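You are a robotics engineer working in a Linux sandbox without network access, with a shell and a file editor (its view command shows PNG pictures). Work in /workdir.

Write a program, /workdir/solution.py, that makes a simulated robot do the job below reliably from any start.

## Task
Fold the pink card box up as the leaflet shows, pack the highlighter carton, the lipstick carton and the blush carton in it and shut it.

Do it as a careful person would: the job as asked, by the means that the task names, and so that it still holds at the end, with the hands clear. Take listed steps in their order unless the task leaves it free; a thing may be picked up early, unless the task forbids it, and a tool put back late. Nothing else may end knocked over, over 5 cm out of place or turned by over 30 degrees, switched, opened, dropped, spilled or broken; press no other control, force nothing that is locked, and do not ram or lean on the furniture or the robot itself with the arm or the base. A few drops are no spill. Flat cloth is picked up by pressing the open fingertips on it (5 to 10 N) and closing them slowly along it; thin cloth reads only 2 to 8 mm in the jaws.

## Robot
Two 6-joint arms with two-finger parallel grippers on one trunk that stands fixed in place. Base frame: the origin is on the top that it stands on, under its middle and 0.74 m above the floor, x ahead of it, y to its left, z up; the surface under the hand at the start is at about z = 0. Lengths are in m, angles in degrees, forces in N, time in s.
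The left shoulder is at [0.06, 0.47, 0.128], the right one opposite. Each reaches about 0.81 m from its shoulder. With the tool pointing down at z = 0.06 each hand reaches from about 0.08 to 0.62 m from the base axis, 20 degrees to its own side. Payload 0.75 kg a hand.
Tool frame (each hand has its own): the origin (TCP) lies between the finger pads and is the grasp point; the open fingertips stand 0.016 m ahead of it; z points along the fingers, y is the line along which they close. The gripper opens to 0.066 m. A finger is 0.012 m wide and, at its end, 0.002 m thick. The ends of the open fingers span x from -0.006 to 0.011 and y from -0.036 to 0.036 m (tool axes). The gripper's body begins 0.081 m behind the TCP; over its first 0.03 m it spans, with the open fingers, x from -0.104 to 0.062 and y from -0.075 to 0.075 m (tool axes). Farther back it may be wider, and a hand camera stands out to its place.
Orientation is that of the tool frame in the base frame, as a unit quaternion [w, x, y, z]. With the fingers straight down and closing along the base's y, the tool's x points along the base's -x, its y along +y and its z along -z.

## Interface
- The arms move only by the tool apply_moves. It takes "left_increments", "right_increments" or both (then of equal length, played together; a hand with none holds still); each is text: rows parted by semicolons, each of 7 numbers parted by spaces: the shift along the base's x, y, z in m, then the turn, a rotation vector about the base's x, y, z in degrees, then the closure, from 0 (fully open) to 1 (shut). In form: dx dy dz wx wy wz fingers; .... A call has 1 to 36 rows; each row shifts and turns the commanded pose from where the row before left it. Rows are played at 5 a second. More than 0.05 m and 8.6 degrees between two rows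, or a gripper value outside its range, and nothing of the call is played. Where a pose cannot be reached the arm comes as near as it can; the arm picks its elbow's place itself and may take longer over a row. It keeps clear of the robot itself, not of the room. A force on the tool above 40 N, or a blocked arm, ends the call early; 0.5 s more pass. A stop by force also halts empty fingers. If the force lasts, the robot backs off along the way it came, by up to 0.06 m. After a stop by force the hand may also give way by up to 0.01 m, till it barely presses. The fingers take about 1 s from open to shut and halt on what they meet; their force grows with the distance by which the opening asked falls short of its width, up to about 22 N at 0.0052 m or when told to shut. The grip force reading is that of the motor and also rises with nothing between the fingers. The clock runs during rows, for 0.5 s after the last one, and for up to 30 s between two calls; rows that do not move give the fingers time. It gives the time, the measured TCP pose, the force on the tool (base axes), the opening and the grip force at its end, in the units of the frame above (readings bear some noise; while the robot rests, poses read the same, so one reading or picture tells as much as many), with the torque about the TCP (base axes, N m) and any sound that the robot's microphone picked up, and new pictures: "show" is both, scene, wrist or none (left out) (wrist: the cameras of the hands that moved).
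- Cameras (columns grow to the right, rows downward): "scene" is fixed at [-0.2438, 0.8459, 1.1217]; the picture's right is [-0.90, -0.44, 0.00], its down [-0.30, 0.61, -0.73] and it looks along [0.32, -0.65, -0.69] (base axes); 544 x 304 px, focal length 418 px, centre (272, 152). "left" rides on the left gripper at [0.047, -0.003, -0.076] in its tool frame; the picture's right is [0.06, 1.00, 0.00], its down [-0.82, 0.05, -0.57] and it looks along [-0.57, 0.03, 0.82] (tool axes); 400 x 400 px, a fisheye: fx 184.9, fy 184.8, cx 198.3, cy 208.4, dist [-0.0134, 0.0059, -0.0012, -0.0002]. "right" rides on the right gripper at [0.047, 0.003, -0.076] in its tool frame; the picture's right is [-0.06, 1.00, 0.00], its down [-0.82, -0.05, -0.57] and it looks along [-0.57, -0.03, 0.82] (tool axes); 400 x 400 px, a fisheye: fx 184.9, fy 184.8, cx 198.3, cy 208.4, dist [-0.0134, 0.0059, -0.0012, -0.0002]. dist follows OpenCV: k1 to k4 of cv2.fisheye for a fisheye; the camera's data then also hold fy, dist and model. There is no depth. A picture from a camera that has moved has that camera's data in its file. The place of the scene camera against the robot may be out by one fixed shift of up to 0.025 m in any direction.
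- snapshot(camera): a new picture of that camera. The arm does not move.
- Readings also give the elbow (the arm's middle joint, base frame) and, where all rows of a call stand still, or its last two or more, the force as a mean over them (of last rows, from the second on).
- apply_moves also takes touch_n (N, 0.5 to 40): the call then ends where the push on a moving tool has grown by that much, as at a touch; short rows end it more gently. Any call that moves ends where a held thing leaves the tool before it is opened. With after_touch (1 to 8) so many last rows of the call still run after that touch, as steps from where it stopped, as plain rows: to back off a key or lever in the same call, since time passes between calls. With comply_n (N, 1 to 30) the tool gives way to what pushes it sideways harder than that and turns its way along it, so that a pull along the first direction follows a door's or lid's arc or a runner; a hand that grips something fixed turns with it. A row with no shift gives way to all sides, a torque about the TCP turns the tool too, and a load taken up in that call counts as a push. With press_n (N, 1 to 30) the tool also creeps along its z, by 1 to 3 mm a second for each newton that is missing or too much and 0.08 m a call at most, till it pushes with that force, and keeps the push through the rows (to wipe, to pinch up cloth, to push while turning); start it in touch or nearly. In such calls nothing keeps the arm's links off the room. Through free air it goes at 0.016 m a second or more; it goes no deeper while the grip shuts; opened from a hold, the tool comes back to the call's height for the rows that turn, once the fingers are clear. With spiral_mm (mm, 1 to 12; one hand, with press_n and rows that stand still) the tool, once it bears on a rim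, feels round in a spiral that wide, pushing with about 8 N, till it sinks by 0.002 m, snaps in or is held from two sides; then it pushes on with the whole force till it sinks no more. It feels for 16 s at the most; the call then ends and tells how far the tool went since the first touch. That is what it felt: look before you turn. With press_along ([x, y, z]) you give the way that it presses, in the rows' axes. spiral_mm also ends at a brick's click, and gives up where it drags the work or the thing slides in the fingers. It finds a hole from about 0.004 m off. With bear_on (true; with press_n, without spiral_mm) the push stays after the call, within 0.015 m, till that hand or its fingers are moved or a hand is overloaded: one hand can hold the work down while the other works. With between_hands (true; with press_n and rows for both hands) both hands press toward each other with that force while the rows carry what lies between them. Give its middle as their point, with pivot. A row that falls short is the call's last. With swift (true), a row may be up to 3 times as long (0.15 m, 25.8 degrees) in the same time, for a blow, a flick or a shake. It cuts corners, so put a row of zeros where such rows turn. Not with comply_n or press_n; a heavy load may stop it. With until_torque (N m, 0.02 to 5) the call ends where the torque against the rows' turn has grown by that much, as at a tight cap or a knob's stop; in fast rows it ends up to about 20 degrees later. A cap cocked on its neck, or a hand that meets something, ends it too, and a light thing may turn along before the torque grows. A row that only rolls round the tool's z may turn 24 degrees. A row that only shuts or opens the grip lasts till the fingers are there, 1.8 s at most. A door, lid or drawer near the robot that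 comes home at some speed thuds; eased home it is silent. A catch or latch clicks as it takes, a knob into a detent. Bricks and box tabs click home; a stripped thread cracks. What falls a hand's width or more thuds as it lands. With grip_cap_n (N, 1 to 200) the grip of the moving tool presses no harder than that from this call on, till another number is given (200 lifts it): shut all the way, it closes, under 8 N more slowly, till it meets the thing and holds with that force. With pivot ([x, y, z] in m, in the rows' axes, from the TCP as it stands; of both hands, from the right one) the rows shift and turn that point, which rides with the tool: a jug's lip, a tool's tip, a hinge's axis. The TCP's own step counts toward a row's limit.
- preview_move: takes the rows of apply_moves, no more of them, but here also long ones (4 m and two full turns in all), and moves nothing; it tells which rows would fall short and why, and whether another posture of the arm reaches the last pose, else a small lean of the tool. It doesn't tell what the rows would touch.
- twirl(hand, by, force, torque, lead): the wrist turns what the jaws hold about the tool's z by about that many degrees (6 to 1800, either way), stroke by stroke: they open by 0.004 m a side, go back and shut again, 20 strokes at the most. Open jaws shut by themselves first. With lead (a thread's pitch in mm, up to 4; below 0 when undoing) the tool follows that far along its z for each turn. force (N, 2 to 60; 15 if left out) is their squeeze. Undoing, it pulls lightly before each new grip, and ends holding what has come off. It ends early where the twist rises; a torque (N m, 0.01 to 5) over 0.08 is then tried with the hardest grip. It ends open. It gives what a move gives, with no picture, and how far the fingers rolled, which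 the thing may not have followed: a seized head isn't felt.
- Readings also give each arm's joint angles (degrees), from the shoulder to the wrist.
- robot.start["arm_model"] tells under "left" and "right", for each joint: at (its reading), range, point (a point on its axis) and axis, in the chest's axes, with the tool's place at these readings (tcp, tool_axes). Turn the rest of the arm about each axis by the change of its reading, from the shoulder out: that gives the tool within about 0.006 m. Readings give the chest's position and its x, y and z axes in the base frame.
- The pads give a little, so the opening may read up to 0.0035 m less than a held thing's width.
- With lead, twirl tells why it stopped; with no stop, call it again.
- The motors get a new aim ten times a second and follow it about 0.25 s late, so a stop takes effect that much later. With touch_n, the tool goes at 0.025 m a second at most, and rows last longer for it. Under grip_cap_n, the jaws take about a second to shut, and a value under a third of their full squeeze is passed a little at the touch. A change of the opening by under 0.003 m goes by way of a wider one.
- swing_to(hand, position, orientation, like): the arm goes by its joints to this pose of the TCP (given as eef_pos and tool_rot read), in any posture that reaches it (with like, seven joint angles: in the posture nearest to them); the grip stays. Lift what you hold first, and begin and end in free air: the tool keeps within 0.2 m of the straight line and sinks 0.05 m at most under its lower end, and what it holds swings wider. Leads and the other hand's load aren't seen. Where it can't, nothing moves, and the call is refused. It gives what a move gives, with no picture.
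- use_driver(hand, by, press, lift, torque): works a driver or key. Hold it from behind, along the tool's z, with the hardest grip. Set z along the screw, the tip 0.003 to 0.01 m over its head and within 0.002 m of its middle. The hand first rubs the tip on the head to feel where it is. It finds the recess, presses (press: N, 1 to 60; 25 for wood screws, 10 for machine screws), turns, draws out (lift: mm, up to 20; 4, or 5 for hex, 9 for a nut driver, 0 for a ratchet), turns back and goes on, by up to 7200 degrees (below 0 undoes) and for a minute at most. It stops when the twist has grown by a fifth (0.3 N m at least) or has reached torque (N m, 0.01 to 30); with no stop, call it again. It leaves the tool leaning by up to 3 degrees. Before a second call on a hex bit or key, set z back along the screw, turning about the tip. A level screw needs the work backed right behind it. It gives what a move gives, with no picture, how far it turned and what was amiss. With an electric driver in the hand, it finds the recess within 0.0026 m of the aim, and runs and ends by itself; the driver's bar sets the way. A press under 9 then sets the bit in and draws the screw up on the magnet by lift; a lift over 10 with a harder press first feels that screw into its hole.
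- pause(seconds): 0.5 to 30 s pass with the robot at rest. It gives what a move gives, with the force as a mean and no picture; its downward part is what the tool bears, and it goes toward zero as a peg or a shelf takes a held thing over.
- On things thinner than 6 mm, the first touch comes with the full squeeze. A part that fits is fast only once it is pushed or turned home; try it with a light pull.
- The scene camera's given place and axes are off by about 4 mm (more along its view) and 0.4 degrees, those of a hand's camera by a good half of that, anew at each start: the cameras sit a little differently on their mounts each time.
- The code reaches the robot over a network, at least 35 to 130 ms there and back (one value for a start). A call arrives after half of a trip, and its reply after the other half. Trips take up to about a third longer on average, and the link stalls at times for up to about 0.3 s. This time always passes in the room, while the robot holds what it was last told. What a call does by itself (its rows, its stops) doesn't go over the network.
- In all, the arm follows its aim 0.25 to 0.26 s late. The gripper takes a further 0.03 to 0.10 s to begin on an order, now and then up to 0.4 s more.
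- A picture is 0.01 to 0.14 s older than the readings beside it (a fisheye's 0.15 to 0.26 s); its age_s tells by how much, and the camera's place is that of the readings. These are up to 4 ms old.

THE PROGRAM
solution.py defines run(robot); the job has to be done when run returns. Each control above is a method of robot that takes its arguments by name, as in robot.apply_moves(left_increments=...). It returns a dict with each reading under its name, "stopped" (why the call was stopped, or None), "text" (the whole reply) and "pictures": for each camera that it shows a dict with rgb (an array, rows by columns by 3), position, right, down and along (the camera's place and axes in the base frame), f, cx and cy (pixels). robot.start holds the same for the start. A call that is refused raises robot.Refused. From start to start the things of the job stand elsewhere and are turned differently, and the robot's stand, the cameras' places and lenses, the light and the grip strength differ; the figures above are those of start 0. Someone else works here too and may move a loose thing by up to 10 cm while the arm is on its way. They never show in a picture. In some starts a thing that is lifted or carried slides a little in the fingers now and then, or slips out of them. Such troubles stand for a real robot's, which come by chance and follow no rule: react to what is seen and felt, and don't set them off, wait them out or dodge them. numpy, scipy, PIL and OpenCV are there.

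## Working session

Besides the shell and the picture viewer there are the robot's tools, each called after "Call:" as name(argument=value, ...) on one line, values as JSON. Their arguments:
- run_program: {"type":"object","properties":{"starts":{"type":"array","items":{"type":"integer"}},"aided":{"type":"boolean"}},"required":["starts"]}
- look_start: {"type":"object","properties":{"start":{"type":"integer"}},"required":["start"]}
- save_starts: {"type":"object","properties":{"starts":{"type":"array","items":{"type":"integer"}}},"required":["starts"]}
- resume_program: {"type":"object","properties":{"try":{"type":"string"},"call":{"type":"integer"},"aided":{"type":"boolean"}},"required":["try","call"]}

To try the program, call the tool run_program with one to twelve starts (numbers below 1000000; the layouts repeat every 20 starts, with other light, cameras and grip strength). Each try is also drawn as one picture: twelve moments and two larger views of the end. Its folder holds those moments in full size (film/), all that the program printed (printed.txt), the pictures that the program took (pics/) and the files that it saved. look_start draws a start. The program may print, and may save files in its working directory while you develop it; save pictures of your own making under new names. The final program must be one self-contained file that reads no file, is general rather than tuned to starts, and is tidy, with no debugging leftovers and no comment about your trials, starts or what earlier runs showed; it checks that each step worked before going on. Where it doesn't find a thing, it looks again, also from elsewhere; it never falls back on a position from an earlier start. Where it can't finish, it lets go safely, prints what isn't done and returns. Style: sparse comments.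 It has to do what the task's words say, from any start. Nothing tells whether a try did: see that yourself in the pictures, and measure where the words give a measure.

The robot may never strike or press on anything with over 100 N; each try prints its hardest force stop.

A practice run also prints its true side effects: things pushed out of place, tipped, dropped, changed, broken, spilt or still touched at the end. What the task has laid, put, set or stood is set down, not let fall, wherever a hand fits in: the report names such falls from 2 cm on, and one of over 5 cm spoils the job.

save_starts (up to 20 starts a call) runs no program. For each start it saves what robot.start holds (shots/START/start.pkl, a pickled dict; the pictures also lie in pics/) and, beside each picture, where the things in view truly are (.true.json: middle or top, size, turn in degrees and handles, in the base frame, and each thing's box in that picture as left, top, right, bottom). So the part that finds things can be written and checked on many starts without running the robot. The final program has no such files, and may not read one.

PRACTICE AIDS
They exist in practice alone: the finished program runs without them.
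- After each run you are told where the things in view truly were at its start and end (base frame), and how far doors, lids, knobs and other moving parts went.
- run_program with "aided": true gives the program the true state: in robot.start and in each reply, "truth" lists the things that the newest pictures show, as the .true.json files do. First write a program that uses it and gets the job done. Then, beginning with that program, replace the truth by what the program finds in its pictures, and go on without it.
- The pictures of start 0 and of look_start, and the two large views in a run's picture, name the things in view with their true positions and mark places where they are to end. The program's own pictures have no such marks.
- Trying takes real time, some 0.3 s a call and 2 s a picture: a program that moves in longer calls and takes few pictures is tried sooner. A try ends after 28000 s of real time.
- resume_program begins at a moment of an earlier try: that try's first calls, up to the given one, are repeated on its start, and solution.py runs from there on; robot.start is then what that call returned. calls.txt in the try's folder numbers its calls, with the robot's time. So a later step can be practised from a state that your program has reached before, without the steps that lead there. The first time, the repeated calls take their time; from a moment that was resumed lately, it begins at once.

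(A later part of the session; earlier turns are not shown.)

```bash
cd /workdir && cat src/job.py
```

```text
# ---------------------------------------------------------------- the job

# Poses of the box (x, y, yaw) at which the hands can do each fold, and a clear route for turning it between them.
FOR_SIDES, FOR_BACK_EARS, FOR_FRONT = vec(162, 9, 0), vec(255, 50, 104), vec(265, 50, 72)
FOR_FLAP, FOR_WINGS, FOR_PACKING = vec(285, -64, 95), vec(172, 12, 0), vec(240, 20, 80)
ROUTE = vec((164, 32, 18), (170, 52, 32), (190, 62, 45), (225, 55, 62))
FRONT = ("front wall", "wall top", "inner wall")
COVER = ("back wall", "lid", "flap")


def ray(out, a):
    return heading(out) * cos(a) + Z * sin(a)


def finger_toward(R, out):
    return np.sign(R[:, 1] @ heading(out))


class Job(Rig):
    def steps(self):
        return [
            ("finding the flat box", self.survey),
            ("raising the right side", lambda: self.side("right")),
            ("raising the left side", lambda: self.side("left")),
            ("turning in the back ears", lambda: self.ears("back")),
            ("turning in the front ears", lambda: self.ears("front")),
            ("rolling over and locking the front wall", self.front),
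            ("folding the lid's flap", self.flap),
            ("folding the left wing", lambda: self.wing("left")),
            ("folding the right wing", lambda: self.wing("right")),
            ("raising the back wall", self.back),
            *((f"packing the {name} carton", lambda name=name: self.pack(name)) for name in CARTONS),
            ("shutting the lid", self.shut),
        ]

    def angle(self, name):
        return self.angles.get(name, 0)

    def bring(self, station, slack, hand, x):
        if self.doubt:
            self.look(hand, x)
        for _ in range(5):
            if norm((self.box - station)[:2]) < slack and abs(self.box[2] - station[2]) < slack / 2:
                return
            (self.carry if self.angle("left side") > 70 else self.drag)(station)
            self.look(hand, x)
        raise Trouble("the box does not come to where the hands can fold it")

    def drag(self, station):
        R = aim(0, 0, 180)
        spots = {"left": (20, 112), "right": (20, -112) if self.angle("right side") < 10 else (180, -70)}
        self.hold(8, **{hand: (at, R) for hand, at in spots.items()})
        poses = np.linspace(self.box, station, int(max(abs(station - self.box) / (5, 5, 2))) + 2)[1:]
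        ways = {h: Way(vec(*self.local(arm.tip())[:2], 3), R, push=arm.push) for h, arm in self.arms.items()}
        self.play({hand: [way.seen_from(pose) for pose in poses] for hand, way in ways.items()}, rest=1, frame=ORIGIN)
        self.box = station
        for _ in range(3):
            lead = {hand: self.local(arm.tip(q=arm.goal)) - self.local(arm.tip()) for hand, arm in self.arms.items()}
            self.play({hand: [way._replace(at=way.at + lead[hand] * (1, 1, 0))] for hand, way in ways.items()})
        self.park()

    def carry(self, station):
        at, R = vec(0, 91, 32), aim(0, 0, 0)
        self.grip("left", at, R, 44)
        low, high = sorted((self.box[2], station[2]))
        between = sorted((p for p in ROUTE if low + 3 < p[2] < high - 3), key=lambda p: abs(p[2] - self.box[2]))
        for self.box in (*between, station):
            self.go("left", Way(at, R), step=12)
        self.go("left", Way(gap=30), rest=1)
        self.park("left")

    def pry(self, hand, hinge, out, length, camera, force):
        """Lifts a flat panel by friction: one fingertip pushes on its cut edge and swings it about the hinge."""
        arm, o, R = self.arms[hand], heading(out), aim(out, 5, camera)
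        finger = finger_toward(R, out)
        way, spoke = partial(Way, R=R, gap=STROKE, finger=finger), partial(ray, out)
        edge = vec(*hinge, 0) + length * o
        at = edge + 7 * o + 5 * Z
        self.go(hand, way(edge + 16 * o + 100 * Z), way(edge + 16 * o + 18 * Z, step=20), way(at, step=6), learn=0.6)
        free = arm.force[2]
        for _ in range(12):
            tip = self.local(arm.tip(finger))
            down = np.clip(tip[2] - 1, 0.7, 2.2)
            closer = np.clip((tip - edge) @ o - 2.5 - 0.6 * (tip[2] - down), -1, down) if tip[2] > 2 else 0
            at = at - down * Z - closer * o
            self.go(hand, way(at))
            if arm.force[2] > free + 2.5:
                break
        pivot, r = vec(*hinge, at[2]), length - 3
        self.go(hand, way(pivot + r * o, push=-5 * o - Z, step=3), way(push=-force * o - 2 * Z))
        for arc in ((2, 4, 6, 9, 13, 17), (22, 27, 32, 38, 44, 50)):
            self.go(hand, *(way(pivot + r * spoke(a), push=1.5 * spoke(a + 90) - force * spoke(a)) for a in arc))
        half, low = spoke(28), spoke(15)
        eased = way(pivot + r * half, push=-0.6 * force * half, step=5)
        self.go(hand, eased, way(pivot + length * low, step=5), way(pivot + (length + 8) * low))

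    def fold(self, hand, hinge, out, length, camera, top, start=13):
        """Gets a finger behind a lifted panel and folds it far enough past its place to allow for springing back."""
        o, pivot, R, r = heading(out), vec(*hinge, CARD / 2), aim(out, 6, camera), 0.75 * length
        spoke, low = partial(ray, out), min(length * sin(start) - 2, length - r)

        def way(a, at, **more):
            lean, gap = np.interp(a, (40, 110), (6, 19)), np.interp(a, (50, 130), (STROKE, 30))
            return Way(at, aim(out, lean, camera), gap, finger_toward(R, out), **more)

        def edge(a):
            return pivot + length * spoke(a) + np.interp(a, (35, 75), (low, length - r)) * R[:, 2]

        def lift(a):
            return way(a, edge(a), push=2 * spoke(a + 90) - np.interp(a, (25, 50), (5, 0)) * spoke(a))

        def face(a, force, **more):
            return way(a, pivot + r * spoke(a) - CARD / 2 * spoke(a + 90), push=force * spoke(a + 90), **more)

        self.go(hand, way(0, edge(start) + 20 * (o + Z)), way(0, edge(start) + 14 * o + 5 * Z, step=6), learn=0.8)
        self.go(hand, way(0, edge(start) + 8 * o, step=4))
        for arc in (np.linspace(start, 50, 8), (60, 70, 80, 90)):
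            self.go(hand, *map(lift, arc))
        if top < 110:
            self.go(hand, face(top, 2))
            away = r * spoke(75), r * spoke(60) + 9 * o, r * spoke(45) + 18 * o, 45 * o + 70 * Z
        else:
            for arc in (range(100, 151, 10), (160, 168)):
                self.go(hand, *(face(a, 3) for a in arc))
            self.go(hand, face(top, 5, step=2), rest=2)
            away = *(r * spoke(a) - 2 * spoke(a + 90) for a in range(160, 70, -15)), 12 * o + r * Z, 12 * o + 70 * Z
        self.go(hand, *(way(top, pivot + p) for p in away))

    def side(self, hand):
        s, name = SIGN[hand], hand + " side"
        self.bring(FOR_SIDES, 5 if hand == "right" else 9, hand, 50)
        self.hold(24, **{OTHER[hand]: ((0, -37 * s), aim(-90 * s, 18, 113 * s))})
        self.expected = {name: 88, f"{hand} back ear": -40, f"{hand} front ear": -40}
        self.pry(hand, (15, 91 * s), 90 * s, 53, 180, 21)
        self.fold(hand, (15, 91 * s), 90 * s, 53, 180, 175)
        self.park()
        self.look(hand, 40)
        return self.angle(name) > 80

    def ear(self, hand, name):
        s, e = SIGN[name.split()[0]], np.sign(PANELS[name].hinge[0])

        def way(a):
            b = 90 - e * (90 + s * a)
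            return Way(vec(62.8 * e, 91 * s, 35) + 47 * heading(b), aim(0, 0, b))

        start = self.angle(name)
        self.expected[name] = 85
        self.grip(hand, *way(start)[:2], 30)
        for arc in (np.linspace(start, max(start, 60), 17), np.linspace(max(start, 60), 168, 17)):
            self.go(hand, *map(way, arc[1:]))
        self.go(hand, *map(way, np.linspace(168, 85, 13)[1:]), Way(gap=20), Way(), Way(way(85).at + 60 * Z, step=15))

    def ears(self, end):
        hand, station, spot = {
            "back": ("left", FOR_BACK_EARS, ((-88, 0), aim(180, 15, 0))),
            "front": ("right", FOR_FRONT, ((92, 0), aim(0, 15, 180))),
        }[end]
        names = [f"{side} {end} ear" for side in HANDS]
        self.expected = {**{name: self.angle(name) for name in names}, **self.expected}
        self.bring(station, 8, hand, 0)
        self.hold(12, **{OTHER[hand]: spot})
        for name in names:
            if self.angle(name) < 74:
                self.ear(hand, name)
        self.park()
        self.look(hand, 0)
        return min(map(self.angle, names)) > 74

    def start_front(self):
        """Breaks the front wall's crease: one hand holds that wall flat while the other tips the box up about it."""

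        def way(a):
            return Way(vec(-65.5, 0, CARD / 2) + ry(-a) @ vec(90, 91, 30), aim(0, 15 - a, 180))

        self.grip("left", *way(0)[:2], 36)
        self.hold(15, right=((-95, 0), aim(180, 25, 0)))
        self.go("left", *map(way, range(3, 43, 3)), *map(way, range(37, 16, -5)))
        self.go("right", Way(), Way(vec(-98, 0, 11), step=4), Way(vec(-125, 0, 70)))
        self.go("left", *map(way, range(15, -1, -3)))
        if self.arms["left"].tip()[2] > way(0).at[2] + 7:
            raise Trouble("the box has slid in the left hand")

    def raise_front(self, y, start, length):
        pivot, below = vec(-65.5, y, CARD / 2), min(15, length * sin(start) - 4)

        def edge(a, off=0):
            return pivot + length * ray(180, a) - (off + 3) * X - below * Z

        R = aim(180, 15, 90)
        self.go("right", Way(edge(start, 24) + 20 * Z, R, 0), Way(edge(start, 16) + 5 * Z, step=6), learn=0.8)
        self.go("right", Way(edge(start, 10), step=4))
        for arc in np.split(np.linspace(start, 90, 18), 3):
            self.go("right", *(Way(edge(a), aim(180, 19, 90), push=1.5 * X, step=10) for a in arc))

    def roll_front(self, y, lever):
        pivot, R = vec(-63, y, 54), aim(0, 0, 90)
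        way = partial(Way, finger=finger_toward(R, 0))

        def rolling(a):
            at = pivot + np.interp(a, (95, 155, 180), (lever, 36.7, 39.4)) * ray(180, a)
            lean, gap = 19 * (180 - a) / 85, np.clip(a - 100, 0, 62)
            return way(at, aim(180, lean, 90), gap, push=3 * ray(180, a + 70), step=10)

        self.go("right", Way(rolling(95).at, push=3 * X, step=6))
        for arc in ((110, 125, 140), (155, 170, 180)):
            self.go("right", *map(rolling, arc))
        self.go("right", way(pivot + 40 * ray(180, 198), gap=60, push=-3 * Z, step=5))
        for arc in ((205, 212), (220, 230)):
            self.go("right", *(way(pivot + 40 * ray(180, a), gap=5 - 40 * cos(a), push=-3 * Z, step=5) for a in arc))

    def tabs_home(self):
        return self.heard.count("click") >= 2

    def lock_front(self, y):
        """Pinches the inner wall against the front wall, low down, and pushes its tabs into their slots."""
        arm, R = self.arms["right"], aim(0, 4, 90)
        self.go("right", Way(vec(-38, y, 9), R, 32, finger_toward(R, 0), step=5))
        for z in (9, 6, 4):
            self.go("right", Way(vec(-54.5, y, z), R, 24), Way(vec(-62.5, y, z), R, 0), rest=3, grip_cap_n=200)
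            if arm.opening < 9 and not self.tabs_home():
                self.go("right", Way(R=aim(0, 0, 90)), rest=2, grip_cap_n=6)
                for force in (5, 10, 15, 20):
                    if arm.force[2] < 27 and not self.tabs_home():
                        self.go("right", Way(vec(-62.5, y, 8), push=-force * Z))
                self.go("right", Way(vec(-62.5, y, 11)), rest=1)
            if self.tabs_home():
                break
        self.go("right", Way(gap=30), rest=1, grip_cap_n=200)

    def front(self):
        self.bring(FOR_FRONT, 8, "right", 0)
        if self.angle("front wall") <= 82:
            self.heard = ""
        elif self.tabs_home():
            return True
        self.expected = dict(zip(FRONT, (90, 84, 96)))
        curled = sum(map(self.angle, FRONT)) > 95
        name, length, lever = ("front wall", 52, 8) if curled else ("inner wall", 105, 30)
        edge = on_panel(name, (-65.5 - length, 0, 0), self.angles)
        start = bearing((-65.5 - edge[0], edge[2]))
        if start < 14:
            self.start_front()
        else:
            self.grip("left", vec(25, 91, 31), aim(0, 15, 180), 36)
        # With the side held upright, the ears stop the front wall and the next crease takes the bend.
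        self.go("left", Way(push=-6 * Z))
        self.raise_front(-22, np.clip(start, 15, 80), length)
        self.roll_front(-22, lever)
        self.lock_front(-22)
        self.let_go()
        self.look("right", 0)
        return self.tabs_home() and self.angle("front wall") > 82

    def flap(self):
        self.bring(FOR_FLAP, 6, "left", 120)
        self.hold(26, right=((139, 25), aim(180, 22, 14)))
        self.expected = {"flap": 48}
        self.pry("left", (240.7, 35), 0, 45, 90, 25)
        # The flap keeps some spring: that is what holds the lid shut.
        self.fold("left", (240.7, 35), 0, 45, 90, 100)
        self.park()
        self.look("left", 150, lean=0)
        return self.angle("flap") > 36

    def wing(self, hand):
        s, name = SIGN[hand], hand + " wing"
        self.bring(FOR_WINGS, 7, hand, 110)
        self.hold(24, **{OTHER[hand]: ((185, -38 * s), aim(-90 * s, 18, 115 * s))})
        self.expected = {name: 92}
        self.pry(hand, (200, 87.2 * s), 90 * s, 45.2, 180, 21)
        self.fold(hand, (200, 87.2 * s), 90 * s, 45.2, 180, 171)
        self.park()
        self.look(hand, 110)
        return self.angle(name) > 85

    def lift_lid(self):
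        """Breaks the back wall's crease by lifting the lid at its left wing."""

        def way(a):
            return Way(on_panel("lid", (203, 86.3, 24), {"back wall": 1.1 * a, "lid": -0.1 * a}), aim(0, 15 - a, 0))

        self.grip("left", *way(0)[:2], 30, 70)
        self.go("left", *map(way, np.linspace(0, 55, 15)[1:]))
        at, R = way(20)[:2]
        self.go("left", *map(way, np.linspace(55, 20, 8)[1:]), Way(gap=24), Way(), Way(at - 70 * R[:, 2], step=15))

    def behind_lid(self, wall, lid, off=0, above=0, **more):
        edge, a = on_panel("lid", (240.7, 48, 0), {"back wall": wall, "lid": lid}), wall + lid
        at = edge - np.interp(a, (50, 85), (14, 20)) * ray(0, max(90, a)) + vec(off + 1.5, 0, above)
        return Way(at, aim(0, np.interp(a, (90, 130), (21, 30)), np.interp(a, (20, 70), (297, 270))), 0, **more)

    def raise_lid(self, wall, lid):
        high = self.behind_lid(wall, lid, 30, 75)
        self.go("left", high._replace(at=vec(*high.at[:2], max(170, self.headroom))), high, learn=0.3)
        self.go("left", self.behind_lid(wall, lid, 30, step=15))
        for arc in np.split(np.linspace(wall, 90, 16), 2):
            self.go("left", *(self.behind_lid(a, lid, push=-0.7 * X, step=12) for a in arc))

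    def back(self):
        self.bring(FOR_PACKING, 8, "left", 90)
        self.hold(15, right=((8, -45), aim(180, 20, 14)))
        self.expected = {"back wall": 31, "lid": 0}
        self.lift_lid()
        self.raise_lid(18, 0)
        lowering = [self.behind_lid(a, 0) for a in range(82, 29, -8)]
        self.go("left", *lowering, self.behind_lid(34, 0, 25), self.behind_lid(34, 0, 25, 85))
        self.park()
        self.look("left", 50)
        return self.angle("back wall") > 22

    def find_carton(self, name):
        carton, unlettered = CARTONS[name], []
        for x, y in ((190, -280), (60, -280), (330, -280), (200, -150), (250, 0), (200, -360)):
            contrast, pose = spot_carton(self.shoot("right", vec(x, y, 0), 270, 0, 0, 270), carton, (x, y))
            for _ in range(3):
                if contrast < 0.3:
                    break
                spot = vec(*pose[:2], 0)
                home = bearing(shoulder("right") - spot)
                if all(abs(self.local(spot)[:2]) < (18, 90)):
                    home = self.box[2] + carton.period
                shot = self.shoot("right", spot, 200, 0, 0, wrap(pose[2], carton.period, home))
                contrast, spotted = spot_carton(shot, carton, pose)
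                sharpness, pose = measure_carton(shot, carton, pose, spotted)
                if sharpness > carton.edge and norm((pose - spot)[:2]) < 22:
                    pose[2] = wrap(pose[2], carton.period, home)
                    ink = lettering(shot, carton, pose) / carton.ink
                    if ink > 1:
                        return pose
                    unlettered.append((sharpness * (1 + ink), *pose))
                    break
        if not unlettered:
            raise Trouble(f"the {name} carton is not to be seen")
        return vec(*max(unlettered)[1:])

    def pick(self, name, pose, tilt):
        """Takes a carton; gives where it lay and how far the fingertips are above its underside."""
        carton, arm, R = CARTONS[name], self.arms["right"], aim(180, tilt, 0)
        self.go("right", Way(75 * Z, R, STROKE), Way(46 * Z), rest=4, frame=pose, learn=0.8, show="wrist")
        sharpness, seen = measure_carton(Shot(arm, self.reply), carton, pose)
        if sharpness < 0.13 or norm(seen - pose) > (25 if sharpness > 0.3 else 10):
            raise Trouble(f"the {name} carton seems to have been moved")
        # A narrower opening gets in between cartons that lie close together.
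        for room in (20, 13, 7):
            self.go("right", Way(46 * Z, R, step=10), Way(gap=min(STROKE, carton.width + room)), frame=seen)
            floor = self.feel_down("right", (BOARD + 25) * Z, -1, seen)
            if floor < BOARD + 10:
                break
        else:
            raise Trouble(f"the fingers do not get down beside the {name} carton")
        self.go("right", Way((floor + 3) * Z), Way(gap=0), rest=1, frame=seen)
        if not -5 < arm.opening - carton.width < 0.5:
            raise Trouble(f"the {name} carton is not in the hand")
        arm.holds = True
        return seen, arm.tip()[2] - floor

    def set_down(self, name, at, frame):
        arm = self.arms["right"]
        for above in (60, 42, 28):
            self.go("right", Way(at + above * Z, step=10), frame=frame, learn=0.5)
            if arm.tip()[2] > at[2] + above + 11:
                raise Trouble(f"the {name} carton does not go down")
        if self.feel_down("right", at + 6 * Z, at[2] - 1 - BOARD, frame) > at[2] + 8:
            # It has slid or turned in the fingers; a light grip lets it settle flat.
            self.go("right", Way(), Way(at + 2 * Z, step=2), rest=3, frame=frame, grip_cap_n=4)
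        self.go("right", Way(gap=min(STROKE, CARTONS[name].width + 12)), rest=1, grip_cap_n=200)

    def in_place(self, name):
        carton, shot = CARTONS[name], self.look("right", 0)
        place = vec(1.6, carton.place, 0)
        sharpness, pose = measure_carton(shot, carton, (*to_base(place, self.box)[:2], self.box[2]))
        return sharpness > 0.15 and all(abs(self.local(pose) - place)[:2] < (12, 8))

    def pack(self, name):
        carton = CARTONS[name]
        self.bring(FOR_PACKING, 25, "left", 50)
        pose = self.find_carton(name)
        # Close to its own shoulder the hand has room only if it leans away.
        leaning = {tilt: Way(vec(-4, 0, 2), aim(180, tilt, 0)).seen_from(pose) for tilt in (0, 6, 12, 18)}
        tilt = next((tilt for tilt, way in leaning.items() if self.can_go("right", way)), 24)
        pose, height = self.pick(name, pose, tilt)
        place, camera = vec(1.6, carton.place, CARD + height), carton.period * np.sign(carton.place)
        aloft = Way((81 + height) * Z, aim(180, tilt, 0), step=20)
        try:
            self.go("right", Way(30 * Z, step=10), aloft, frame=pose)
            self.approach({"right": [Way(place + 79 * Z, aim(camera + 180, tilt, camera))]})
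            self.set_down(name, place, self.box)
        except Slip:
            raise
        except Trouble:
            self.go("right", *self.rise("right"), aloft.seen_from(pose), frame=ORIGIN)
            self.set_down(name, (BOARD + height) * Z, pose)
            raise
        return self.in_place(name)

    def tuck_lid(self, start):
        arm, rear = self.arms["left"], finger_toward(aim(0, 0, 270), 0)

        def outside(name, x, lid, flap, wall):
            R, p = frames(dict(zip(COVER, (wall, lid + 90 - wall, flap))))[name]
            return R @ vec(x, 48, 0) + p, R[:, 2]

        def on_lid(lid, tilt, gap, x, force=1, wall=90, step=None):
            at, inward = outside("lid", x, lid, 0, wall)
            return Way(at, aim(0, tilt, 270), gap, rear, force * inward, step)

        def on_flap(lid, flap, tilt, gap=52, wall=86):
            at, inward = outside("flap", 266, lid, flap, wall)
            return Way(at, aim(0, tilt, 270), gap, -rear, (flap - 40) / 18 * inward, 6)

        self.go("left", *(self.behind_lid(90, a, push=-ray(0, a)) for a in np.linspace(start, 42, 9)))
        # The front finger curls the flap in while the rear one stays on the lid.
        curl = (42, 49, 16, 44, 89), (46, 60, 11, 46, 88), (50, 72, 2, 50), (55, 85, -5), (60, 96, -10)
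        for way in (
            on_lid(42, 30, 44, 220),
            *(on_flap(*stage) for stage in curl),
            *(on_flap(*stage, -12) for stage in ((63, 103), (68, 108), (73, 110))),
            on_lid(76, -6, 60, 193, wall=86),
            on_lid(77, 0, STROKE, 193, wall=86),
            *(on_lid(a, 4, STROKE, 193, 4, 88, 3) for a in (80, 84, 87, 88.5)),
        ):
            self.go("left", way)
            if arm.tip(way.finger)[2] > way.at[2] + 16:
                raise Trouble("the lid does not go down")

    def shut(self):
        self.bring(FOR_PACKING, 12, "left", 50)
        at = vec(-65, -57, 56)
        self.approach({"right": [Way(at + 60 * Z, aim(180, 35, 0), 44), Way(at + 25 * Z)]})
        self.go("right", Way(at + 10 * Z), Way(at, step=4), Way(push=-14 * Z))
        wall, lid = self.angle("back wall"), min(self.angle("lid"), 42)
        self.expected, self.headroom = {"back wall": 88, "lid": 93}, 225
        self.angles.update({"back wall": 50, "lid": 48})
        self.raise_lid(wall, lid)
        self.tuck_lid(lid)
        self.park("left")
        self.park()
        self.look("left", 0, lean=30)
        return self.angle("back wall") > 80 and self.angle("back wall") + self.angle("lid") > 174

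    def attempt(self, name, step):
        for _ in range(4):
            try:
                if step():
                    return True
            except Trouble as trouble:
                print(f"While {name}: {trouble}")
                self.doubt = True
                self.let_go()
        return False


def run(robot):
    job = Job(robot)
    steps = job.steps()
    while steps and job.attempt(*steps[0]):
        del steps[0]
    print("Not done: " + "; ".join(name for name, _ in steps) if steps else "The box is folded, packed and shut.")
```

```bash
cd /workdir && cat src/kin.py src/arm.py src/rig.py
```

```text
"""Folds the flat card box as its leaflet shows, packs the three cartons in it and shuts it.

Lengths are in mm and angles in degrees throughout.
"""

import math
import re
from collections import namedtuple
from contextlib import suppress
from functools import cached_property, partial

import cv2
import numpy as np
from scipy.ndimage import gaussian_filter, gaussian_filter1d, map_coordinates, uniform_filter1d
from scipy.optimize import least_squares
from scipy.spatial.transform import Rotation

HANDS = ("left", "right")
SIGN = {"left": 1.0, "right": -1.0}
OTHER = {"left": "right", "right": "left"}
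X, Y, Z = np.eye(3)


def cos(a):
    return math.cos(math.radians(a))


def sin(a):
    return math.sin(math.radians(a))


def rx(a):
    c, s = cos(a), sin(a)
    return np.array([[1, 0, 0], [0, c, -s], [0, s, c]])


def ry(a):
    c, s = cos(a), sin(a)
    return np.array([[c, 0, s], [0, 1, 0], [-s, 0, c]])


def rz(a):
    c, s = cos(a), sin(a)
    return np.array([[c, -s, 0], [s, c, 0], [0, 0, 1]])


def rot(w):
    return cv2.Rodrigues(np.radians(np.asarray(w, float)))[0]


def rotvec(R):
    return Rotation.from_matrix(R).as_rotvec(degrees=True)


def vec(*v):
    return np.array(v, float)


def norm(v):
    return np.linalg.norm(v, axis=-1)


def unit(v):
    v = np.asarray(v, float)
    return v / (norm(v)[..., None] + 1e-12)


def bearing(v):
    return math.degrees(math.atan2(v[1], v[0]))


def wrap(a, period=360, near=0):
    return near + (a - near + period / 2) % period - period / 2


# ---------------------------------------------------------------- arms

LINK = np.array([[0, 0, 1.0], [0, 1, 0], [-1, 0, 0]])
UPPER, FORE, HAND = vec(59.55, 0, 300), 300.0, 199.7
LIMITS = np.array([[-175, 175], [-104, 70], [13, 178], [-175, 175], [-105, 126], [-175, 175.0]])
# Per joint: how far friction lets it trail, and how far it hangs under its own weight.
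SLACK = vec(0.18, 0.58, 0.48, 0.18, 0.18, 0.2)
SAG = vec(0, 0.4, 0.35, 0, 0.05, 0)
STROKE = 66.0


def shoulder(hand):
    return vec(60, 470 * SIGN[hand], 128)


def fk(hand, q):
    s = -SIGN[hand]
    upper = rz(s * q[0]) @ ry(q[1])
    fore = upper @ ry(q[2] - 90)
    tool = fore @ rx(s * q[3]) @ ry(q[4]) @ rx(s * q[5])
    return shoulder(hand) + upper @ UPPER + fore[:, 0] * FORE + tool[:, 0] * HAND, tool @ LINK


def true_pose(hand, q, errors):
    """The tool's pose, given the joints' offsets and the shift and tilt of the arm's mount."""
    p, R = fk(hand, q + errors[:6])
    tilt = rot((*errors[9:11], 0))
    return shoulder(hand) + errors[6:9] + tilt @ (p - shoulder(hand)), tilt @ R


def ik(hand, p, R, near=None):
    s = -SIGN[hand]
    w = p - HAND * R[:, 2] - shoulder(hand)
    a = norm(UPPER)
    d = np.clip(norm(w), 50, a + FORE - 0.01)
    turn = math.degrees(math.atan2(w[1], w[0]))
    rise = math.degrees(math.atan2(w[2], math.hypot(w[0], w[1])) + math.acos((a * a + d * d - FORE**2) / (2 * a * d)))
    fore = rise - 180 + math.degrees(math.acos((a * a + FORE**2 - d * d) / (2 * a * FORE)))
    lean = math.degrees(math.atan2(UPPER[2], UPPER[0])) - rise
    M = (rz(turn) @ ry(-fore)).T @ R @ LINK.T
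    first, last = math.atan2(M[1, 0], -M[2, 0]), math.atan2(M[0, 1], M[0, 2])
    bend = math.acos(min(1.0, M[0, 0]))
    q = vec(s * turn, lean, 90 - fore - lean, s * math.degrees(first), math.degrees(bend), s * math.degrees(last))
    if near is not None and abs(wrap(q[3] - near[3])) > 90:
        q[3:] = wrap(q[3] + 180), -q[4], wrap(q[5] + 180)
    return q


def in_reach(q):
    return bool(np.all(q > LIMITS[:, 0]) and np.all(q < LIMITS[:, 1]))


def read_pose(reply, hand):
    w, x, y, z = reply[hand + "_tool_rot"]
    return 1000 * np.array(reply[hand + "_eef_pos"]), Rotation.from_quat([x, y, z, w]).as_matrix()


TIP = vec(4, 0, 15.5)
DOWN = np.diag([-1.0, 1, -1])
# Per joint: how far it yields to a torque, in degrees per N mm.
GIVE = vec(0.8, 0.18, 0.16, 0.85, 0.35, 2.0) / 1000


class Trouble(Exception):
    pass


class Slip(Trouble):
    pass


class OutOfReach(Trouble):
    pass


class Way(namedtuple("Way", "at R gap finger push step", defaults=(None, None, None, 0, np.zeros(3), None))):
    """Where one fingertip (or, as finger 0, their middle) is to go and how it is to push. None keeps a value."""

    def seen_from(self, pose):
        turn = rz(pose[2])
        at = None if self.at is None else to_base(self.at, pose)
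        return self._replace(at=at, R=None if self.R is None else turn @ self.R, push=turn @ self.push)


def aim(toward, tilt, camera):
    """Tool axes for a hand that leans toward one bearing and has its camera on another."""
    return rot(tilt * vec(-sin(toward), cos(toward), 0)) @ rz(camera - 180) @ DOWN


def fingertip(gap, finger):
    return TIP + finger * gap / 2 * Y


def as_row(shift, turn, gap):
    return " ".join(f"{v:.6f}" for v in (*shift / 1000, *rotvec(turn), np.clip(1 - gap / STROKE, 0, 1)))


class Arm:
    """Turns wanted fingertip poses into rows, allowing for joint offsets, friction and softness."""

    def __init__(self, hand, reply):
        self.hand = hand
        self.errors, self.sag = np.zeros(17), SAG.copy()
        self.gap, self.holds = STROKE, False
        self.sync(reply)
        self.last = self.q, self.gap, self.push, TIP

    def sync(self, reply):
        self.read(reply)
        self.command, self.adrift = fk(self.hand, self.q - self.droop(self.q)), True
        self.goal = self.aimed = self.q
        self.lean, self.push = np.zeros(6), np.zeros(3)

    def read(self, reply):
        self.q = ik(self.hand, *read_pose(reply, self.hand), np.delete(reply[self.hand + "_joint angles"], 2))
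        self.opening = 1000 * reply[self.hand + "_opening"]
        self.force = np.array(reply[self.hand + "_contact_force"])

    def learn(self, gain):
        if norm(self.force) < 8 and not norm(self.push) and not self.adrift:
            self.sag += gain * np.clip(self.q - self.goal, -0.6, 0.6)

    def droop(self, q):
        stretch = (ry(q[1]) @ UPPER)[0] + FORE * sin(q[1] + q[2])
        return self.sag + vec(0, 0.003 * (stretch - 300), 0, 0, 0, 0)

    def pose(self, q):
        return true_pose(self.hand, q, self.errors)

    def tip(self, finger=0, q=None):
        p, R = self.pose(self.q if q is None else q)
        return p + R @ fingertip(self.gap, finger)

    def joints(self, at, R, point):
        root, level = shoulder(self.hand), rot((*self.errors[9:11], 0)).T
        q = ik(self.hand, root + level @ (at - R @ point - root - self.errors[6:9]), level @ R)
        if not in_reach(q):
            raise OutOfReach(f"the {self.hand} hand cannot reach {np.round(at)}")
        return q - self.errors[:6]

    def reaches(self, at, R):
        q = ik(self.hand, at - R @ TIP, R)
        return in_reach(q) and q[2] > 40

    def stance(self, at, R):
        """Tilt vector and camera bearing, the latter unwound so that the wrist never passes its stop."""
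        axis = np.cross(-Z, R[:, 2])
        tilt = unit(axis) * math.degrees(math.atan2(norm(axis), -R[2, 2]))
        home = wrap(bearing(shoulder(self.hand) - at + HAND * R[:, 2]), near=90 * SIGN[self.hand])
        return vec(*tilt[:2], wrap(bearing(rot(-tilt) @ R[:, 0]), near=home))

    def plan(self, ways, step):
        q, gap, push, rows = self.goal, self.gap, self.push, []
        for way in ways:
            p0, R0 = self.pose(q)
            at0, gap0, push0 = p0 + R0 @ fingertip(gap, way.finger), gap, push
            shift = np.zeros(3) if way.at is None else way.at - at0
            stance = self.stance(at0, R0)
            turn = np.zeros(3) if way.R is None else self.stance(at0 + shift, way.R) - stance
            widen = 0 if way.gap is None else way.gap - gap0
            needs = norm(shift) / (way.step or step), norm(turn) / 6.5, abs(widen) / 9, norm(way.push - push0) / 4
            n = math.ceil(max(1, *needs))
            for k in np.arange(1, n + 1) / n:
                gap, push = gap0 + k * widen, push0 + k * (way.push - push0)
                point = fingertip(gap, way.finger)
                *tilt, camera = stance + k * turn
                q = self.joints(at0 + k * shift, rot((*tilt, 0)) @ aim(0, 0, camera), point)
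                rows.append((q, gap, push, point))
        return rows

    def row(self, q, gap, push, point):
        aimed, self.last = q.copy(), (q, gap, push, point)
        self.holds &= gap < 1
        if norm(push):
            tips = np.array([p + R @ point for p, R in (self.pose(q + d) for d in 0.01 * np.eye(7, 6))])
            aimed += GIVE * ((tips[:6] - tips[6]) @ push) / math.radians(0.01)
        self.lean = np.clip(self.lean + 3 * (aimed - self.aimed), -SLACK, SLACK)
        self.goal, self.aimed, self.gap, self.push = q, aimed, gap, push
        (p0, R0), self.command = self.command, fk(self.hand, aimed - self.droop(q) + self.lean)
        p, R = self.command
        return as_row(p - p0, R @ R0.T, gap)


# ---------------------------------------------------------------- moving and looking

ORIGIN = np.zeros(3)
LENS = vec(43, 0, -91.5)
CURL = vec(0, 3, 8, 0, 7, 0)
# Sideways offset from the blank, lean bearing, tilt and camera bearing, for the left hand.
SURVEY = (
    (50, 110, 25, -30), (50, 90, 35, 0), (50, 180, 15, 60), (50, 45, 35, 120),
    (50, 135, 35, 180), (0, 180, 25, 210), (50, 90, 35, 265), (-50, 45, 35, 240),
)


class Rig:
    """Both arms. Ways are given in the box's frame unless another is named."""

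    def __init__(self, robot):
        self.robot, self.reply, self.heard = robot, robot.start, ""
        self.arms = {hand: Arm(hand, robot.start) for hand in HANDS}
        self.box, self.angles, self.expected = ORIGIN, {}, {}
        self.doubt = self.steady = False
        self.headroom = 110

    def call(self, control, **options):
        try:
            self.reply = getattr(self.robot, control)(**options)
            self.heard += str(self.reply.get("heard", ""))
            stopped = self.reply["stopped"] or "a hand fell short" * ("out of reach" in self.reply["text"])
        except self.robot.Refused as refusal:
            stopped = f"refused: {refusal}"
        for arm in self.arms.values():
            (arm.sync if stopped else arm.read)(self.reply)
        if stopped:
            raise (Slip if "held thing" in stopped else Trouble)(stopped)

    def play(self, ways, step=30, rest=0, learn=0, frame=None, **options):
        frame = self.box if frame is None else frame
        plans = {hand: self.arms[hand].plan([way.seen_from(frame) for way in ways[hand]], step) for hand in ways}
        done, count = 0, max(map(len, plans.values())) + rest
        while done < count:
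            span = range(done, min(count, done + 36))
            rows = {
                hand + "_increments": ";".join(self.arms[hand].row(*plan[min(i, len(plan) - 1)]) for i in span)
                for hand, plan in plans.items()
            }
            try:
                self.call("apply_moves", **rows, **(options if span.stop == count else {}))
                done = span.stop
            except Slip:
                # Card that only brushes both fingers also counts as held.
                row, hand = re.search(r"row (\d+) \((left|right)", self.reply["text"]).groups()
                if self.arms[hand].holds:
                    raise
                done = min(done + int(row), span.stop - 1)
                plans = {hand: plans.get(hand, [arm.last]) for hand, arm in self.arms.items()}
        for hand in ways:
            self.arms[hand].learn(learn)

    def go(self, hand, *ways, **options):
        self.play({hand: ways}, **options)

    def local(self, point):
        return rz(-self.box[2]) @ (point - vec(*self.box[:2], 0))

    def home(self, hand):
        return Way(vec(260, 280 * SIGN[hand], max(170, self.headroom)), aim(90 * SIGN[hand], 5, 180))

    def swing_home(self, hand):
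        """Puts the arm in its working posture; unlike rows, this leaves no doubt about the commanded pose."""
        arm = self.arms[hand]
        row = partial(arm.row, gap=arm.gap, push=np.zeros(3), point=TIP)
        if arm.q[2] < 25:
            # A straight elbow may buckle either way; curling the whole arm bends it the right way.
            self.call("apply_moves", **{hand + "_increments": ";".join(map(row, np.linspace(arm.q, arm.q + CURL, 5)))})
        row(arm.joints(*self.home(hand)[:2], TIP))
        p, R = arm.command
        pose = {"position": (p / 1000).tolist(), "orientation": np.roll(Rotation.from_matrix(R).as_quat(), 1).tolist()}
        self.call("swing_to", hand=hand, like=np.insert(arm.goal, 2, 0).tolist(), **pose)
        arm.adrift = False

    def can_go(self, hand, way):
        arm = self.arms[hand]
        (p0, R0), (p, R) = arm.command, fk(hand, arm.joints(way.at, way.R, TIP))
        preview = self.robot.preview_move(**{hand + "_increments": as_row(p - p0, R @ R0.T, STROKE)})
        return "fall short" not in preview["text"]

    def rise(self, hand):
        arm = self.arms[hand]
        p, R = arm.tip(q=arm.goal), arm.pose(arm.goal)[1]
        ways = [Way(p), Way(p + 8 * Z, step=4), Way(vec(*p[:2], max(110, p[2] + 8)), step=20)] if p[2] < 110 else []
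        if max(p[2], 110) < self.headroom - 20:
            ways.append(Way(vec(*p[:2], self.headroom), aim(bearing(shoulder(hand) - p), 30, arm.stance(p, R)[2])))
        return ways

    def park(self, *hands):
        hands = hands or HANDS
        self.play({hand: [*self.rise(hand), self.home(hand)] for hand in hands}, frame=ORIGIN, learn=0.3)
        for hand in hands:
            if self.arms[hand].adrift:
                self.swing_home(hand)

    def let_go(self):
        """Opens and withdraws the hands, last the one that holds the box down."""
        for arm in sorted(self.arms.values(), key=lambda arm: (arm.holds, -arm.gap)):
            for _ in range(3):
                with suppress(Trouble):
                    self.go(arm.hand, Way(), Way(gap=min(STROKE, arm.opening + 24)), rest=2, grip_cap_n=200)
                    self.park(arm.hand)
                    break

    def shoot(self, hand, spot, distance, toward, tilt, camera):
        """A picture of a spot in the base frame; the hand leans toward its shoulder as far as reach demands."""
        arm = self.arms[hand]
        home = bearing(shoulder(hand) - spot)
        for extra in range(0, 41, 8):
            R = rot(extra * heading(home + 90)) @ aim(toward, tilt, camera)
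            at = spot - R @ (LENS + distance * Z)
            if arm.reaches(at, R):
                break
        self.go(hand, *self.rise(hand), Way(at, R, STROKE), rest=5, frame=ORIGIN, show="wrist")
        return Shot(arm, self.reply)

    def survey(self):
        """Finds the flat blank and calibrates both arms on it."""
        for arm in sorted(self.arms.values(), key=lambda arm: abs(arm.tip()[1])):
            arm.errors[:] = 0
            self.swing_home(arm.hand)
        sightings, around = [], None
        for hand, s in SIGN.items():
            for spot in ((230, -30), (230, 80), (300, -120)) if around is None else ():
                pose, share = find_blank(self.shoot(hand, vec(*spot, 0), 290, 90 * s, 15, 90 * s))
                if share > 0.7:
                    around = pose[:3]
                    break
            for aside, toward, tilt, camera in SURVEY if around is not None else ():
                spot = vec(265, to_base(55 * X, around)[1] + aside * s, 0)
                with suppress(OutOfReach):
                    shot = self.shoot(hand, spot, 245, toward * s, tilt, camera * s)
                    pose, share = find_blank(shot, around)
                    if share < 0.8:
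                        pose, share = find_blank(shot)
                    if share > 0.8:
                        sightings.append((shot, pose))
            self.park(hand)
        if min(sum(shot.arm is arm for shot, _ in sightings) for arm in self.arms.values()) < 5:
            return False
        self.box, misses = calibrate(self.arms, sightings)
        return max(misses) < 0.8

    def look(self, hand, x=50, lean=None):
        """Measures the box's pose and hinges, from other places and with the other hand if need be."""
        near, far = (to_base(x * X, self.box), max(270, self.headroom + 120), lean), (vec(250, 30, 0), 340, None)
        for hand, (spot, distance, lean) in ((hand, near), (hand, far), (OTHER[hand], far)):
            s, yaw = SIGN[hand], self.box[2]
            toward, tilt = (90 * s, 10) if lean is None else (yaw + lean, 25)
            shot = self.shoot(hand, spot, distance, toward, tilt, wrap(yaw + 90, 180, 135 * s))
            pose, angles, share = find_box(shot, self.box, self.angles, self.expected)
            self.park(hand)
            if share > 0.72:
                self.doubt, self.steady = False, self.doubt and norm(pose - self.box) < 4
                self.box, self.angles, self.expected = pose, angles, {}
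                return shot
        raise Trouble("the box is not to be seen as it should be")

    def approach(self, ways):
        """Brings hands over the box and, unless it is already held, makes sure that it is still there."""
        if self.steady or any(arm.holds or norm(arm.push) for hand, arm in self.arms.items() if hand not in ways):
            return self.play(ways, learn=0.3)
        self.play(ways, rest=2, learn=0.3, show="wrist")
        if max(outline_share(Shot(self.arms[hand], self.reply), self.box, self.angles) for hand in ways) < 0.45:
            raise Trouble("the box seems to have been moved")

    def hold(self, force, **spots):
        """Presses shut fingers on the card."""
        spots = {hand: (vec(*at, 3), R) for hand, (at, R) in spots.items()}
        self.approach({h: [Way(at + 100 * Z, R, 0), Way(at + 70 * Z)] for h, (at, R) in spots.items()})
        press = Way(push=-0.7 * force * Z)
        self.play({h: [Way(at + 12 * Z, step=20), Way(at, step=5), press] for h, (at, _) in spots.items()})
        for _ in range(4):
            lack = {hand: max(0, force + 3 - self.arms[hand].force[2]) for hand in spots}
            if max(lack.values()) < 3:
                break
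            self.play({hand: [Way(push=self.arms[hand].push - 0.6 * lack[hand] * Z)] for hand in spots})

    def grip(self, hand, at, R, gap, above=50):
        """Takes an upright panel between the fingers."""
        self.approach({hand: [Way(at - above * R[:, 2], R, gap)]})
        self.go(hand, Way(at, step=14), Way(), Way(gap=0), rest=1)
        if not 0.6 < self.arms[hand].opening < 5:
            raise Trouble(f"the {hand} hand has no hold of the card")
        self.arms[hand].holds = True

    def feel_down(self, hand, at, lowest, frame=None):
        """Lowers the hand in small steps till it meets something; gives the fingertips' height."""
        arm = self.arms[hand]
        self.go(hand, Way(at + 8 * Z, step=15), Way(at, step=4), frame=frame)
        free = arm.force[2]
        for depth in np.arange(2.5, 45, 2.5):
            if arm.force[2] > min(free, 5) + 4 or arm.tip()[2] < lowest:
                break
            self.go(hand, Way(at - depth * Z), frame=frame)
        return arm.tip()[2]
```

```bash
cd /workdir && cat src/box.py; cat mk; cat src/dev.py; ls runs/053_start542 runs/053_start542/pics | head -60; ls tools exp; cat runs/053_start542/calls.txt | sed -n 95,135p
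```

```text
# ---------------------------------------------------------------- the box
# Box frame: x runs from the middle of the base toward the lid, y to the left.

CARD = 2.5
Panel = namedtuple("Panel", "parent hinge out outline")


def mirrored(*half):
    return [*half, *((x, -y) for x, y in reversed(half))]


def blank():
    tab = ((-174.8, 31), (-176.6, 35), (-176.6, 65), (-174.8, 69))
    panels = {
        "base": Panel(None, (0, 0), 0, mirrored((-65.5, 91), (65.5, 91))),
        "front wall": Panel("base", (-65.5, 0), 180, mirrored((-117.8, 91), (-65.5, 91))),
        "wall top": Panel("front wall", (-117.8, 0), 180, mirrored((-124.1, 88.5), (-117.8, 91))),
        "inner wall": Panel("wall top", (-124.1, 0), 180, mirrored(*tab, (-174.8, 86), (-124.1, 88.5))),
        "back wall": Panel("base", (65.5, 0), 0, mirrored((65.5, 91), (118.3, 91))),
        "lid": Panel("back wall", (118.3, 0), 0, mirrored((118.3, 87.2), (240.7, 87.2))),
        "flap": Panel("lid", (240.7, 0), 0, mirrored((240.7, 83), (285.8, 71))),
    }
    wing = ((123.7, 87.2), (127.2, 97.9), (134.6, 108.2), (150, 120), (173.4, 132.4), (218.4, 132.4), (235.7, 87.2))
    ear = ((62.8, 93.6), (62.8, 142.2), (102.2, 142.2), (122.3, 132.1), (122.3, 93.6))
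    for hand, s in SIGN.items():
        side = [(-62.8, 91 * s), (-62.8, 144 * s), (62.8, 144 * s), (62.8, 91 * s)]
        panels[hand + " side"] = Panel("base", (0, 91 * s), 90 * s, side)
        panels[hand + " wing"] = Panel("lid", (0, 87.2 * s), 90 * s, [(x, y * s) for x, y in wing])
        for end, e in (("back", 1), ("front", -1)):
            outline = [(x * e, y * s) for x, y in ear]
            panels[f"{hand} {end} ear"] = Panel(hand + " side", (62.8 * e, 0), 90 - 90 * e, outline)
    return panels


PANELS = blank()


def heading(a):
    return vec(cos(a), sin(a), 0)


def frames(angles):
    """Turn and shift that carry each panel from the flat blank to its folded place."""
    placed = {}
    for name, panel in PANELS.items():
        R0, p0 = placed.get(panel.parent, (np.eye(3), np.zeros(3)))
        R, hinge = R0 @ rot(angles.get(name, 0) * heading(panel.out - 90)), vec(*panel.hinge, CARD / 2)
        placed[name] = R, p0 + (R0 - R) @ hinge
    return placed


def on_panel(name, point, angles):
    R, p = frames(angles)[name]
    return R @ vec(*point) + p
#!/usr/bin/env python3
# ./mk final | ./mk [RUN_startN:CALL] [FIRST-LAST] [exp ...]
import sys,glob,pickle,re,numpy as np
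a=sys.argv[1:]; st='None'; first,last=0,None
src=''.join(open(f'src/{f}.py').read() for f in('kin','arm','box','see','rig','job'))
if a==['final']: open('solution.py','w').write(src); sys.exit()
if a and ':' in a[0]:
    run,n=a.pop(0).split(':'); L=pickle.load(open(sorted(glob.glob(f'runs/{run}')or glob.glob(f'runs/{run}*'))[-1]+'/log.pkl','rb')); e=[e for e in L if e['n']==int(n)][-1]
    np.set_printoptions(precision=9); first=e.get('next',e['step']); st=repr(dict(n=e['n'],T=e['T'],state=e.get('after',e['state']))).replace('array(','np.array(')
if a and re.fullmatch(r'\d*-\d*',a[0]): f,l=a.pop(0).split('-'); first=int(f) if f else first; last=int(l)+1 if l else None
open('solution.py','w').write(src+''.join(open(f).read() for f in ['src/dev.py']+[f'exp/{x}.py' for x in a])+f'\nFIRST,LAST={first},{last}\nSTATE={st}\n'); print('steps',first,last)


import pickle,copy,sys,traceback,time as _time
np.set_printoptions(precision=1, suppress=True, linewidth=200)
class D: log=[]; n=0; T={}; job=None; step=0; t0=_time.time(); pts={}; fix=0
def tname(t): return t['name'].replace('pink card box ','').replace('lid flap','flap').replace('lid wing','wing')
def short(n): return ''.join(w[0] for w in n.split())
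def truth(r):
    o=[]
    for t in r.get('truth',[]):
        t=dict(t); nm=tname(t); old=D.T.get(nm); D.T[nm]=t
        if nm=='pink card box' or 'carton' in nm and 'goal' not in nm or 'board' in nm:
            if not old or norm(np.array(old['said'][0])-t['centre'])>0.0015 or old['said'][1]!=(t['yaw'],t.get('tilt',0)):
                o.insert(0,'%s(%s %d/%d)'%(nm[:4],' '.join('%d'%round(v*1000) for v in t['centre']),wrap(t['yaw']+90),t.get('tilt',0))); t['said']=(t['centre'],(t['yaw'],t.get('tilt',0)))
            else: t['said']=old['said']
        elif 'now' in t:
            t['said']=old['said'] if old else 0
            if abs(t['now']-t['said'])>1.5: o.append('%s=%.0f'%(short(nm),t['now'])); t['said']=t['now']
    return ' '.join(o)
def state(s): return copy.deepcopy(dict({k:v for k,v in vars(s).items() if k not in('robot','reply','arms')},arms={h:vars(a) for h,a in s.arms.items()}))
_call,_row=Rig.call,Arm.row
def row(s,q,gap,push,point): D.pts[s.hand]=point; return _row(s,q,gap,push,point)
Arm.row=row
def call(s,control,**k):
    if D.log: D.log[-1]['next']=D.step
    f=sys._getframe(1)
    while f.f_code.co_name in('play','go','approach','c'): f=f.f_back
    tag=f.f_code.co_name; before=s.reply; goal={h:a.goal for h,a in s.arms.items()}
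    try: return _call(s,control,**k)
    finally:
        r=s.reply; D.n+=r is not before; hs=[h for h in HANDS if h+'_increments' in k]; msg='#%d %s'%(D.n,tag); Rb=rz(-s.box[2])
        for h in hs:
            a=s.arms[h]; t=[p+R@D.pts[h] for p,R in (a.pose(a.q),a.pose(goal[h]))]; b=s.local(t[0])
            msg+=' |%s%s e%s F%s'%(h[0],b if b[2]<8 else b.round().astype(int),Rb@(t[0]-t[1]),(Rb@r.get(h+'_mean force',r[h+'_contact_force'])).round().astype(int))
            if abs(a.opening-a.gap)>(.5 if a.gap<1 else 3): msg+=' o%.1f'%a.opening
        extra=[l[:110] for l in r['text'].split('\n') if not l.startswith(('left_','right_','chest','time','left joints','right joints','taken','stops so'))]
        print(' '.join(msg.split()).replace('[ ','['),extra or '',truth(r))
        D.log.append(dict(r,tag=tag,n=D.n,step=D.step,goal=goal,moved=hs,state=state(s),T={k:{f:t[f] for f in('now','said','centre','yaw','tilt') if f in t} for k,t in D.T.items()}))
Rig.call=call
_play=Rig.play
def play(s,*a,**k):
    if D.log: D.log[-1]['after']=state(s)
    return _play(s,*a,**k)
Rig.play=play
def spy(name,say):
    f=globals()[name]
    def g(*a,**k):
        r=f(*a,**k); print(' ',name,say(r,*a)); D.log[-1].setdefault('vision',[]).append((name,[x for x in a if not isinstance(x,(Shot,Carton))] if name!='calibrate' else None,copy.deepcopy(r))); return r
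    globals()[name]=g
def tbox(): t=D.T.get('pink card box'); return vec(1000*t['centre'][0],1000*t['centre'][1],wrap(t['yaw']+90)) if t else np.nan
def frame_fix(r,arms,s): D.fix=r[0]-tbox(); return ''
def spies():
    spy('find_blank',lambda r,*a:'%s %.2f'%r)
    spy('calibrate',lambda r,arms,s:frame_fix(r,arms,s)+'%s err %s\n   %s\n   %s\n   %s'%(r[0],r[0]-tbox(),*(np.round(v,2).tolist() for v in (r[1],arms['left'].errors,arms['right'].errors))))
    spy('find_box',lambda r,*a:'%s err %s share %.2f '%(r[0],r[0]-tbox()-D.fix,r[2])+' '.join('%s=%.0f(%.0f)'%(short(k),v,D.T.get(k,{}).get('now',np.nan)) for k,v in r[1].items()))
    spy('outline_share',lambda r,*a:'%.2f'%r); spy('lettering',lambda r,*a:'%.3f'%r)
    spy('spot_carton',lambda r,*a:'%.2f %s'%r); spy('measure_carton',lambda r,*a:'%.2f %s'%r)
def numbered(i,name,f):
    def g(): D.step=i; print('== %d %s t=%.0f'%(i,name,D.job.reply['time'])); r=f(); print('== ->',r); return r
    return name,g
def run(robot):
    spies(); job=D.job=Job(robot)
    try:
        if STATE:
            D.n,D.T=STATE['n'],STATE['T']; st=STATE['state']
            for h,v in st.pop('arms').items(): vars(job.arms[h]).update(v); job.arms[h].read(robot.start)
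            vars(job).update(st)
        else: truth(robot.start)
        main(job,[numbered(i,*s) for i,s in enumerate(job.steps())])
    except Exception: print(traceback.format_exc())
    finally: pickle.dump(D.log,open('log.pkl','wb')); print('t=%.0f real %.0f'%(job.reply['time'],_time.time()-D.t0)+'\n'*2500)
def main(job,steps): print("ALL DONE" if all(job.attempt(*s) for s in steps[FIRST:LAST]) else "NOT DONE")
runs/053_start542:
calls.txt
film
film.png
pics
printed.txt
solution.py

runs/053_start542/pics:
000_left.json
000_left.png
000_right.json
000_right.png
000_scene.json
000_scene.png
003_left.json
003_left.png
005_left.json
005_left.png
007_left.json
007_left.png
008_left.json
008_left.png
010_left.json
010_left.png
011_left.json
011_left.png
013_left.json
013_left.png
014_left.json
014_left.png
016_left.json
016_left.png
021_right.json
021_right.png
022_right.json
022_right.png
023_right.json
023_right.png
025_right.json
025_right.png
026_right.json
026_right.png
028_right.json
028_right.png
029_right.json
029_right.png
031_right.json
031_right.png
034_left.json
034_left.png
034_right.json
034_right.png
043_right.json
043_right.png
046_left.json
046_left.png
072_right.json
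072_right.png
075_right.json
exp:
drops.py
e10.py
e11.py
e12.py
e13.py
e14.py
e15.py
e16.py
e17.py
e18.py
e19.py
e2.py
e3.py
e4.py
e5.py
e6.py
e7.py
e8.py
e9.py
elbow.py
f1.py
f2.py
g1.py
inj.py
ops.py
ops_031.py
prev.py
tight.py

tools:
ba.py
cal2.py
cal3.py
cal4.py
cal5.py
cal6.py
cal7.py
cam.py
carts.py
cset.py
design.py
dry.py
dry_old.py
ed.py
ends.py
endsheet.py
errs.py
errs2.py
fing.py
flatfit.py
kp.py
kp2.py
leaf.py
lib.py
lset.py
prys.py
raw.py
rect.py
shutgeo.py
side.py
sideview.py
stiff.py
t1.py
t2.py
t3.py
tcal.py
tcart.py
terect.py
tfit.py
tfit2.py
thov.py
tlip.py
tlip2.py
top.py
tprint.py
trk.py
trk2.py
trk3.py
trk4.py
truthfit.py
tuck.py
95 271.9 s apply_moves
96 275.5 s apply_moves
97 279.4 s apply_moves
98 286.4 s apply_moves
99 293.8 s apply_moves
100 299.1 s apply_moves
101 302.1 s apply_moves
102 304.9 s apply_moves
103 308.3 s apply_moves
104 311.7 s apply_moves
105 313.3 s apply_moves
106 315.3 s apply_moves
107 320.7 s apply_moves
108 324.3 s apply_moves
109 327.5 s apply_moves
110 331.3 s apply_moves
111 333.7 s apply_moves
112 336.6 s apply_moves
113 339.7 s apply_moves
114 343.5 s apply_moves
115 350.5 s apply_moves
116 358.1 s apply_moves
117 360.6 s apply_moves
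118 363.8 s apply_moves
119 367.6 s apply_moves
120 374.6 s apply_moves
121 382.0 s apply_moves
122 387.3 s apply_moves
123 390.9 s apply_moves
124 394.3 s apply_moves
125 397.7 s apply_moves
126 401.2 s apply_moves
127 405.4 s apply_moves
128 407.8 s apply_moves
129 408.7 s apply_moves
130 413.2 s apply_moves
131 415.5 s apply_moves
132 421.1 s apply_moves
133 422.0 s swing_to
134 424.2 s apply_moves
135 428.2 s apply_moves
```

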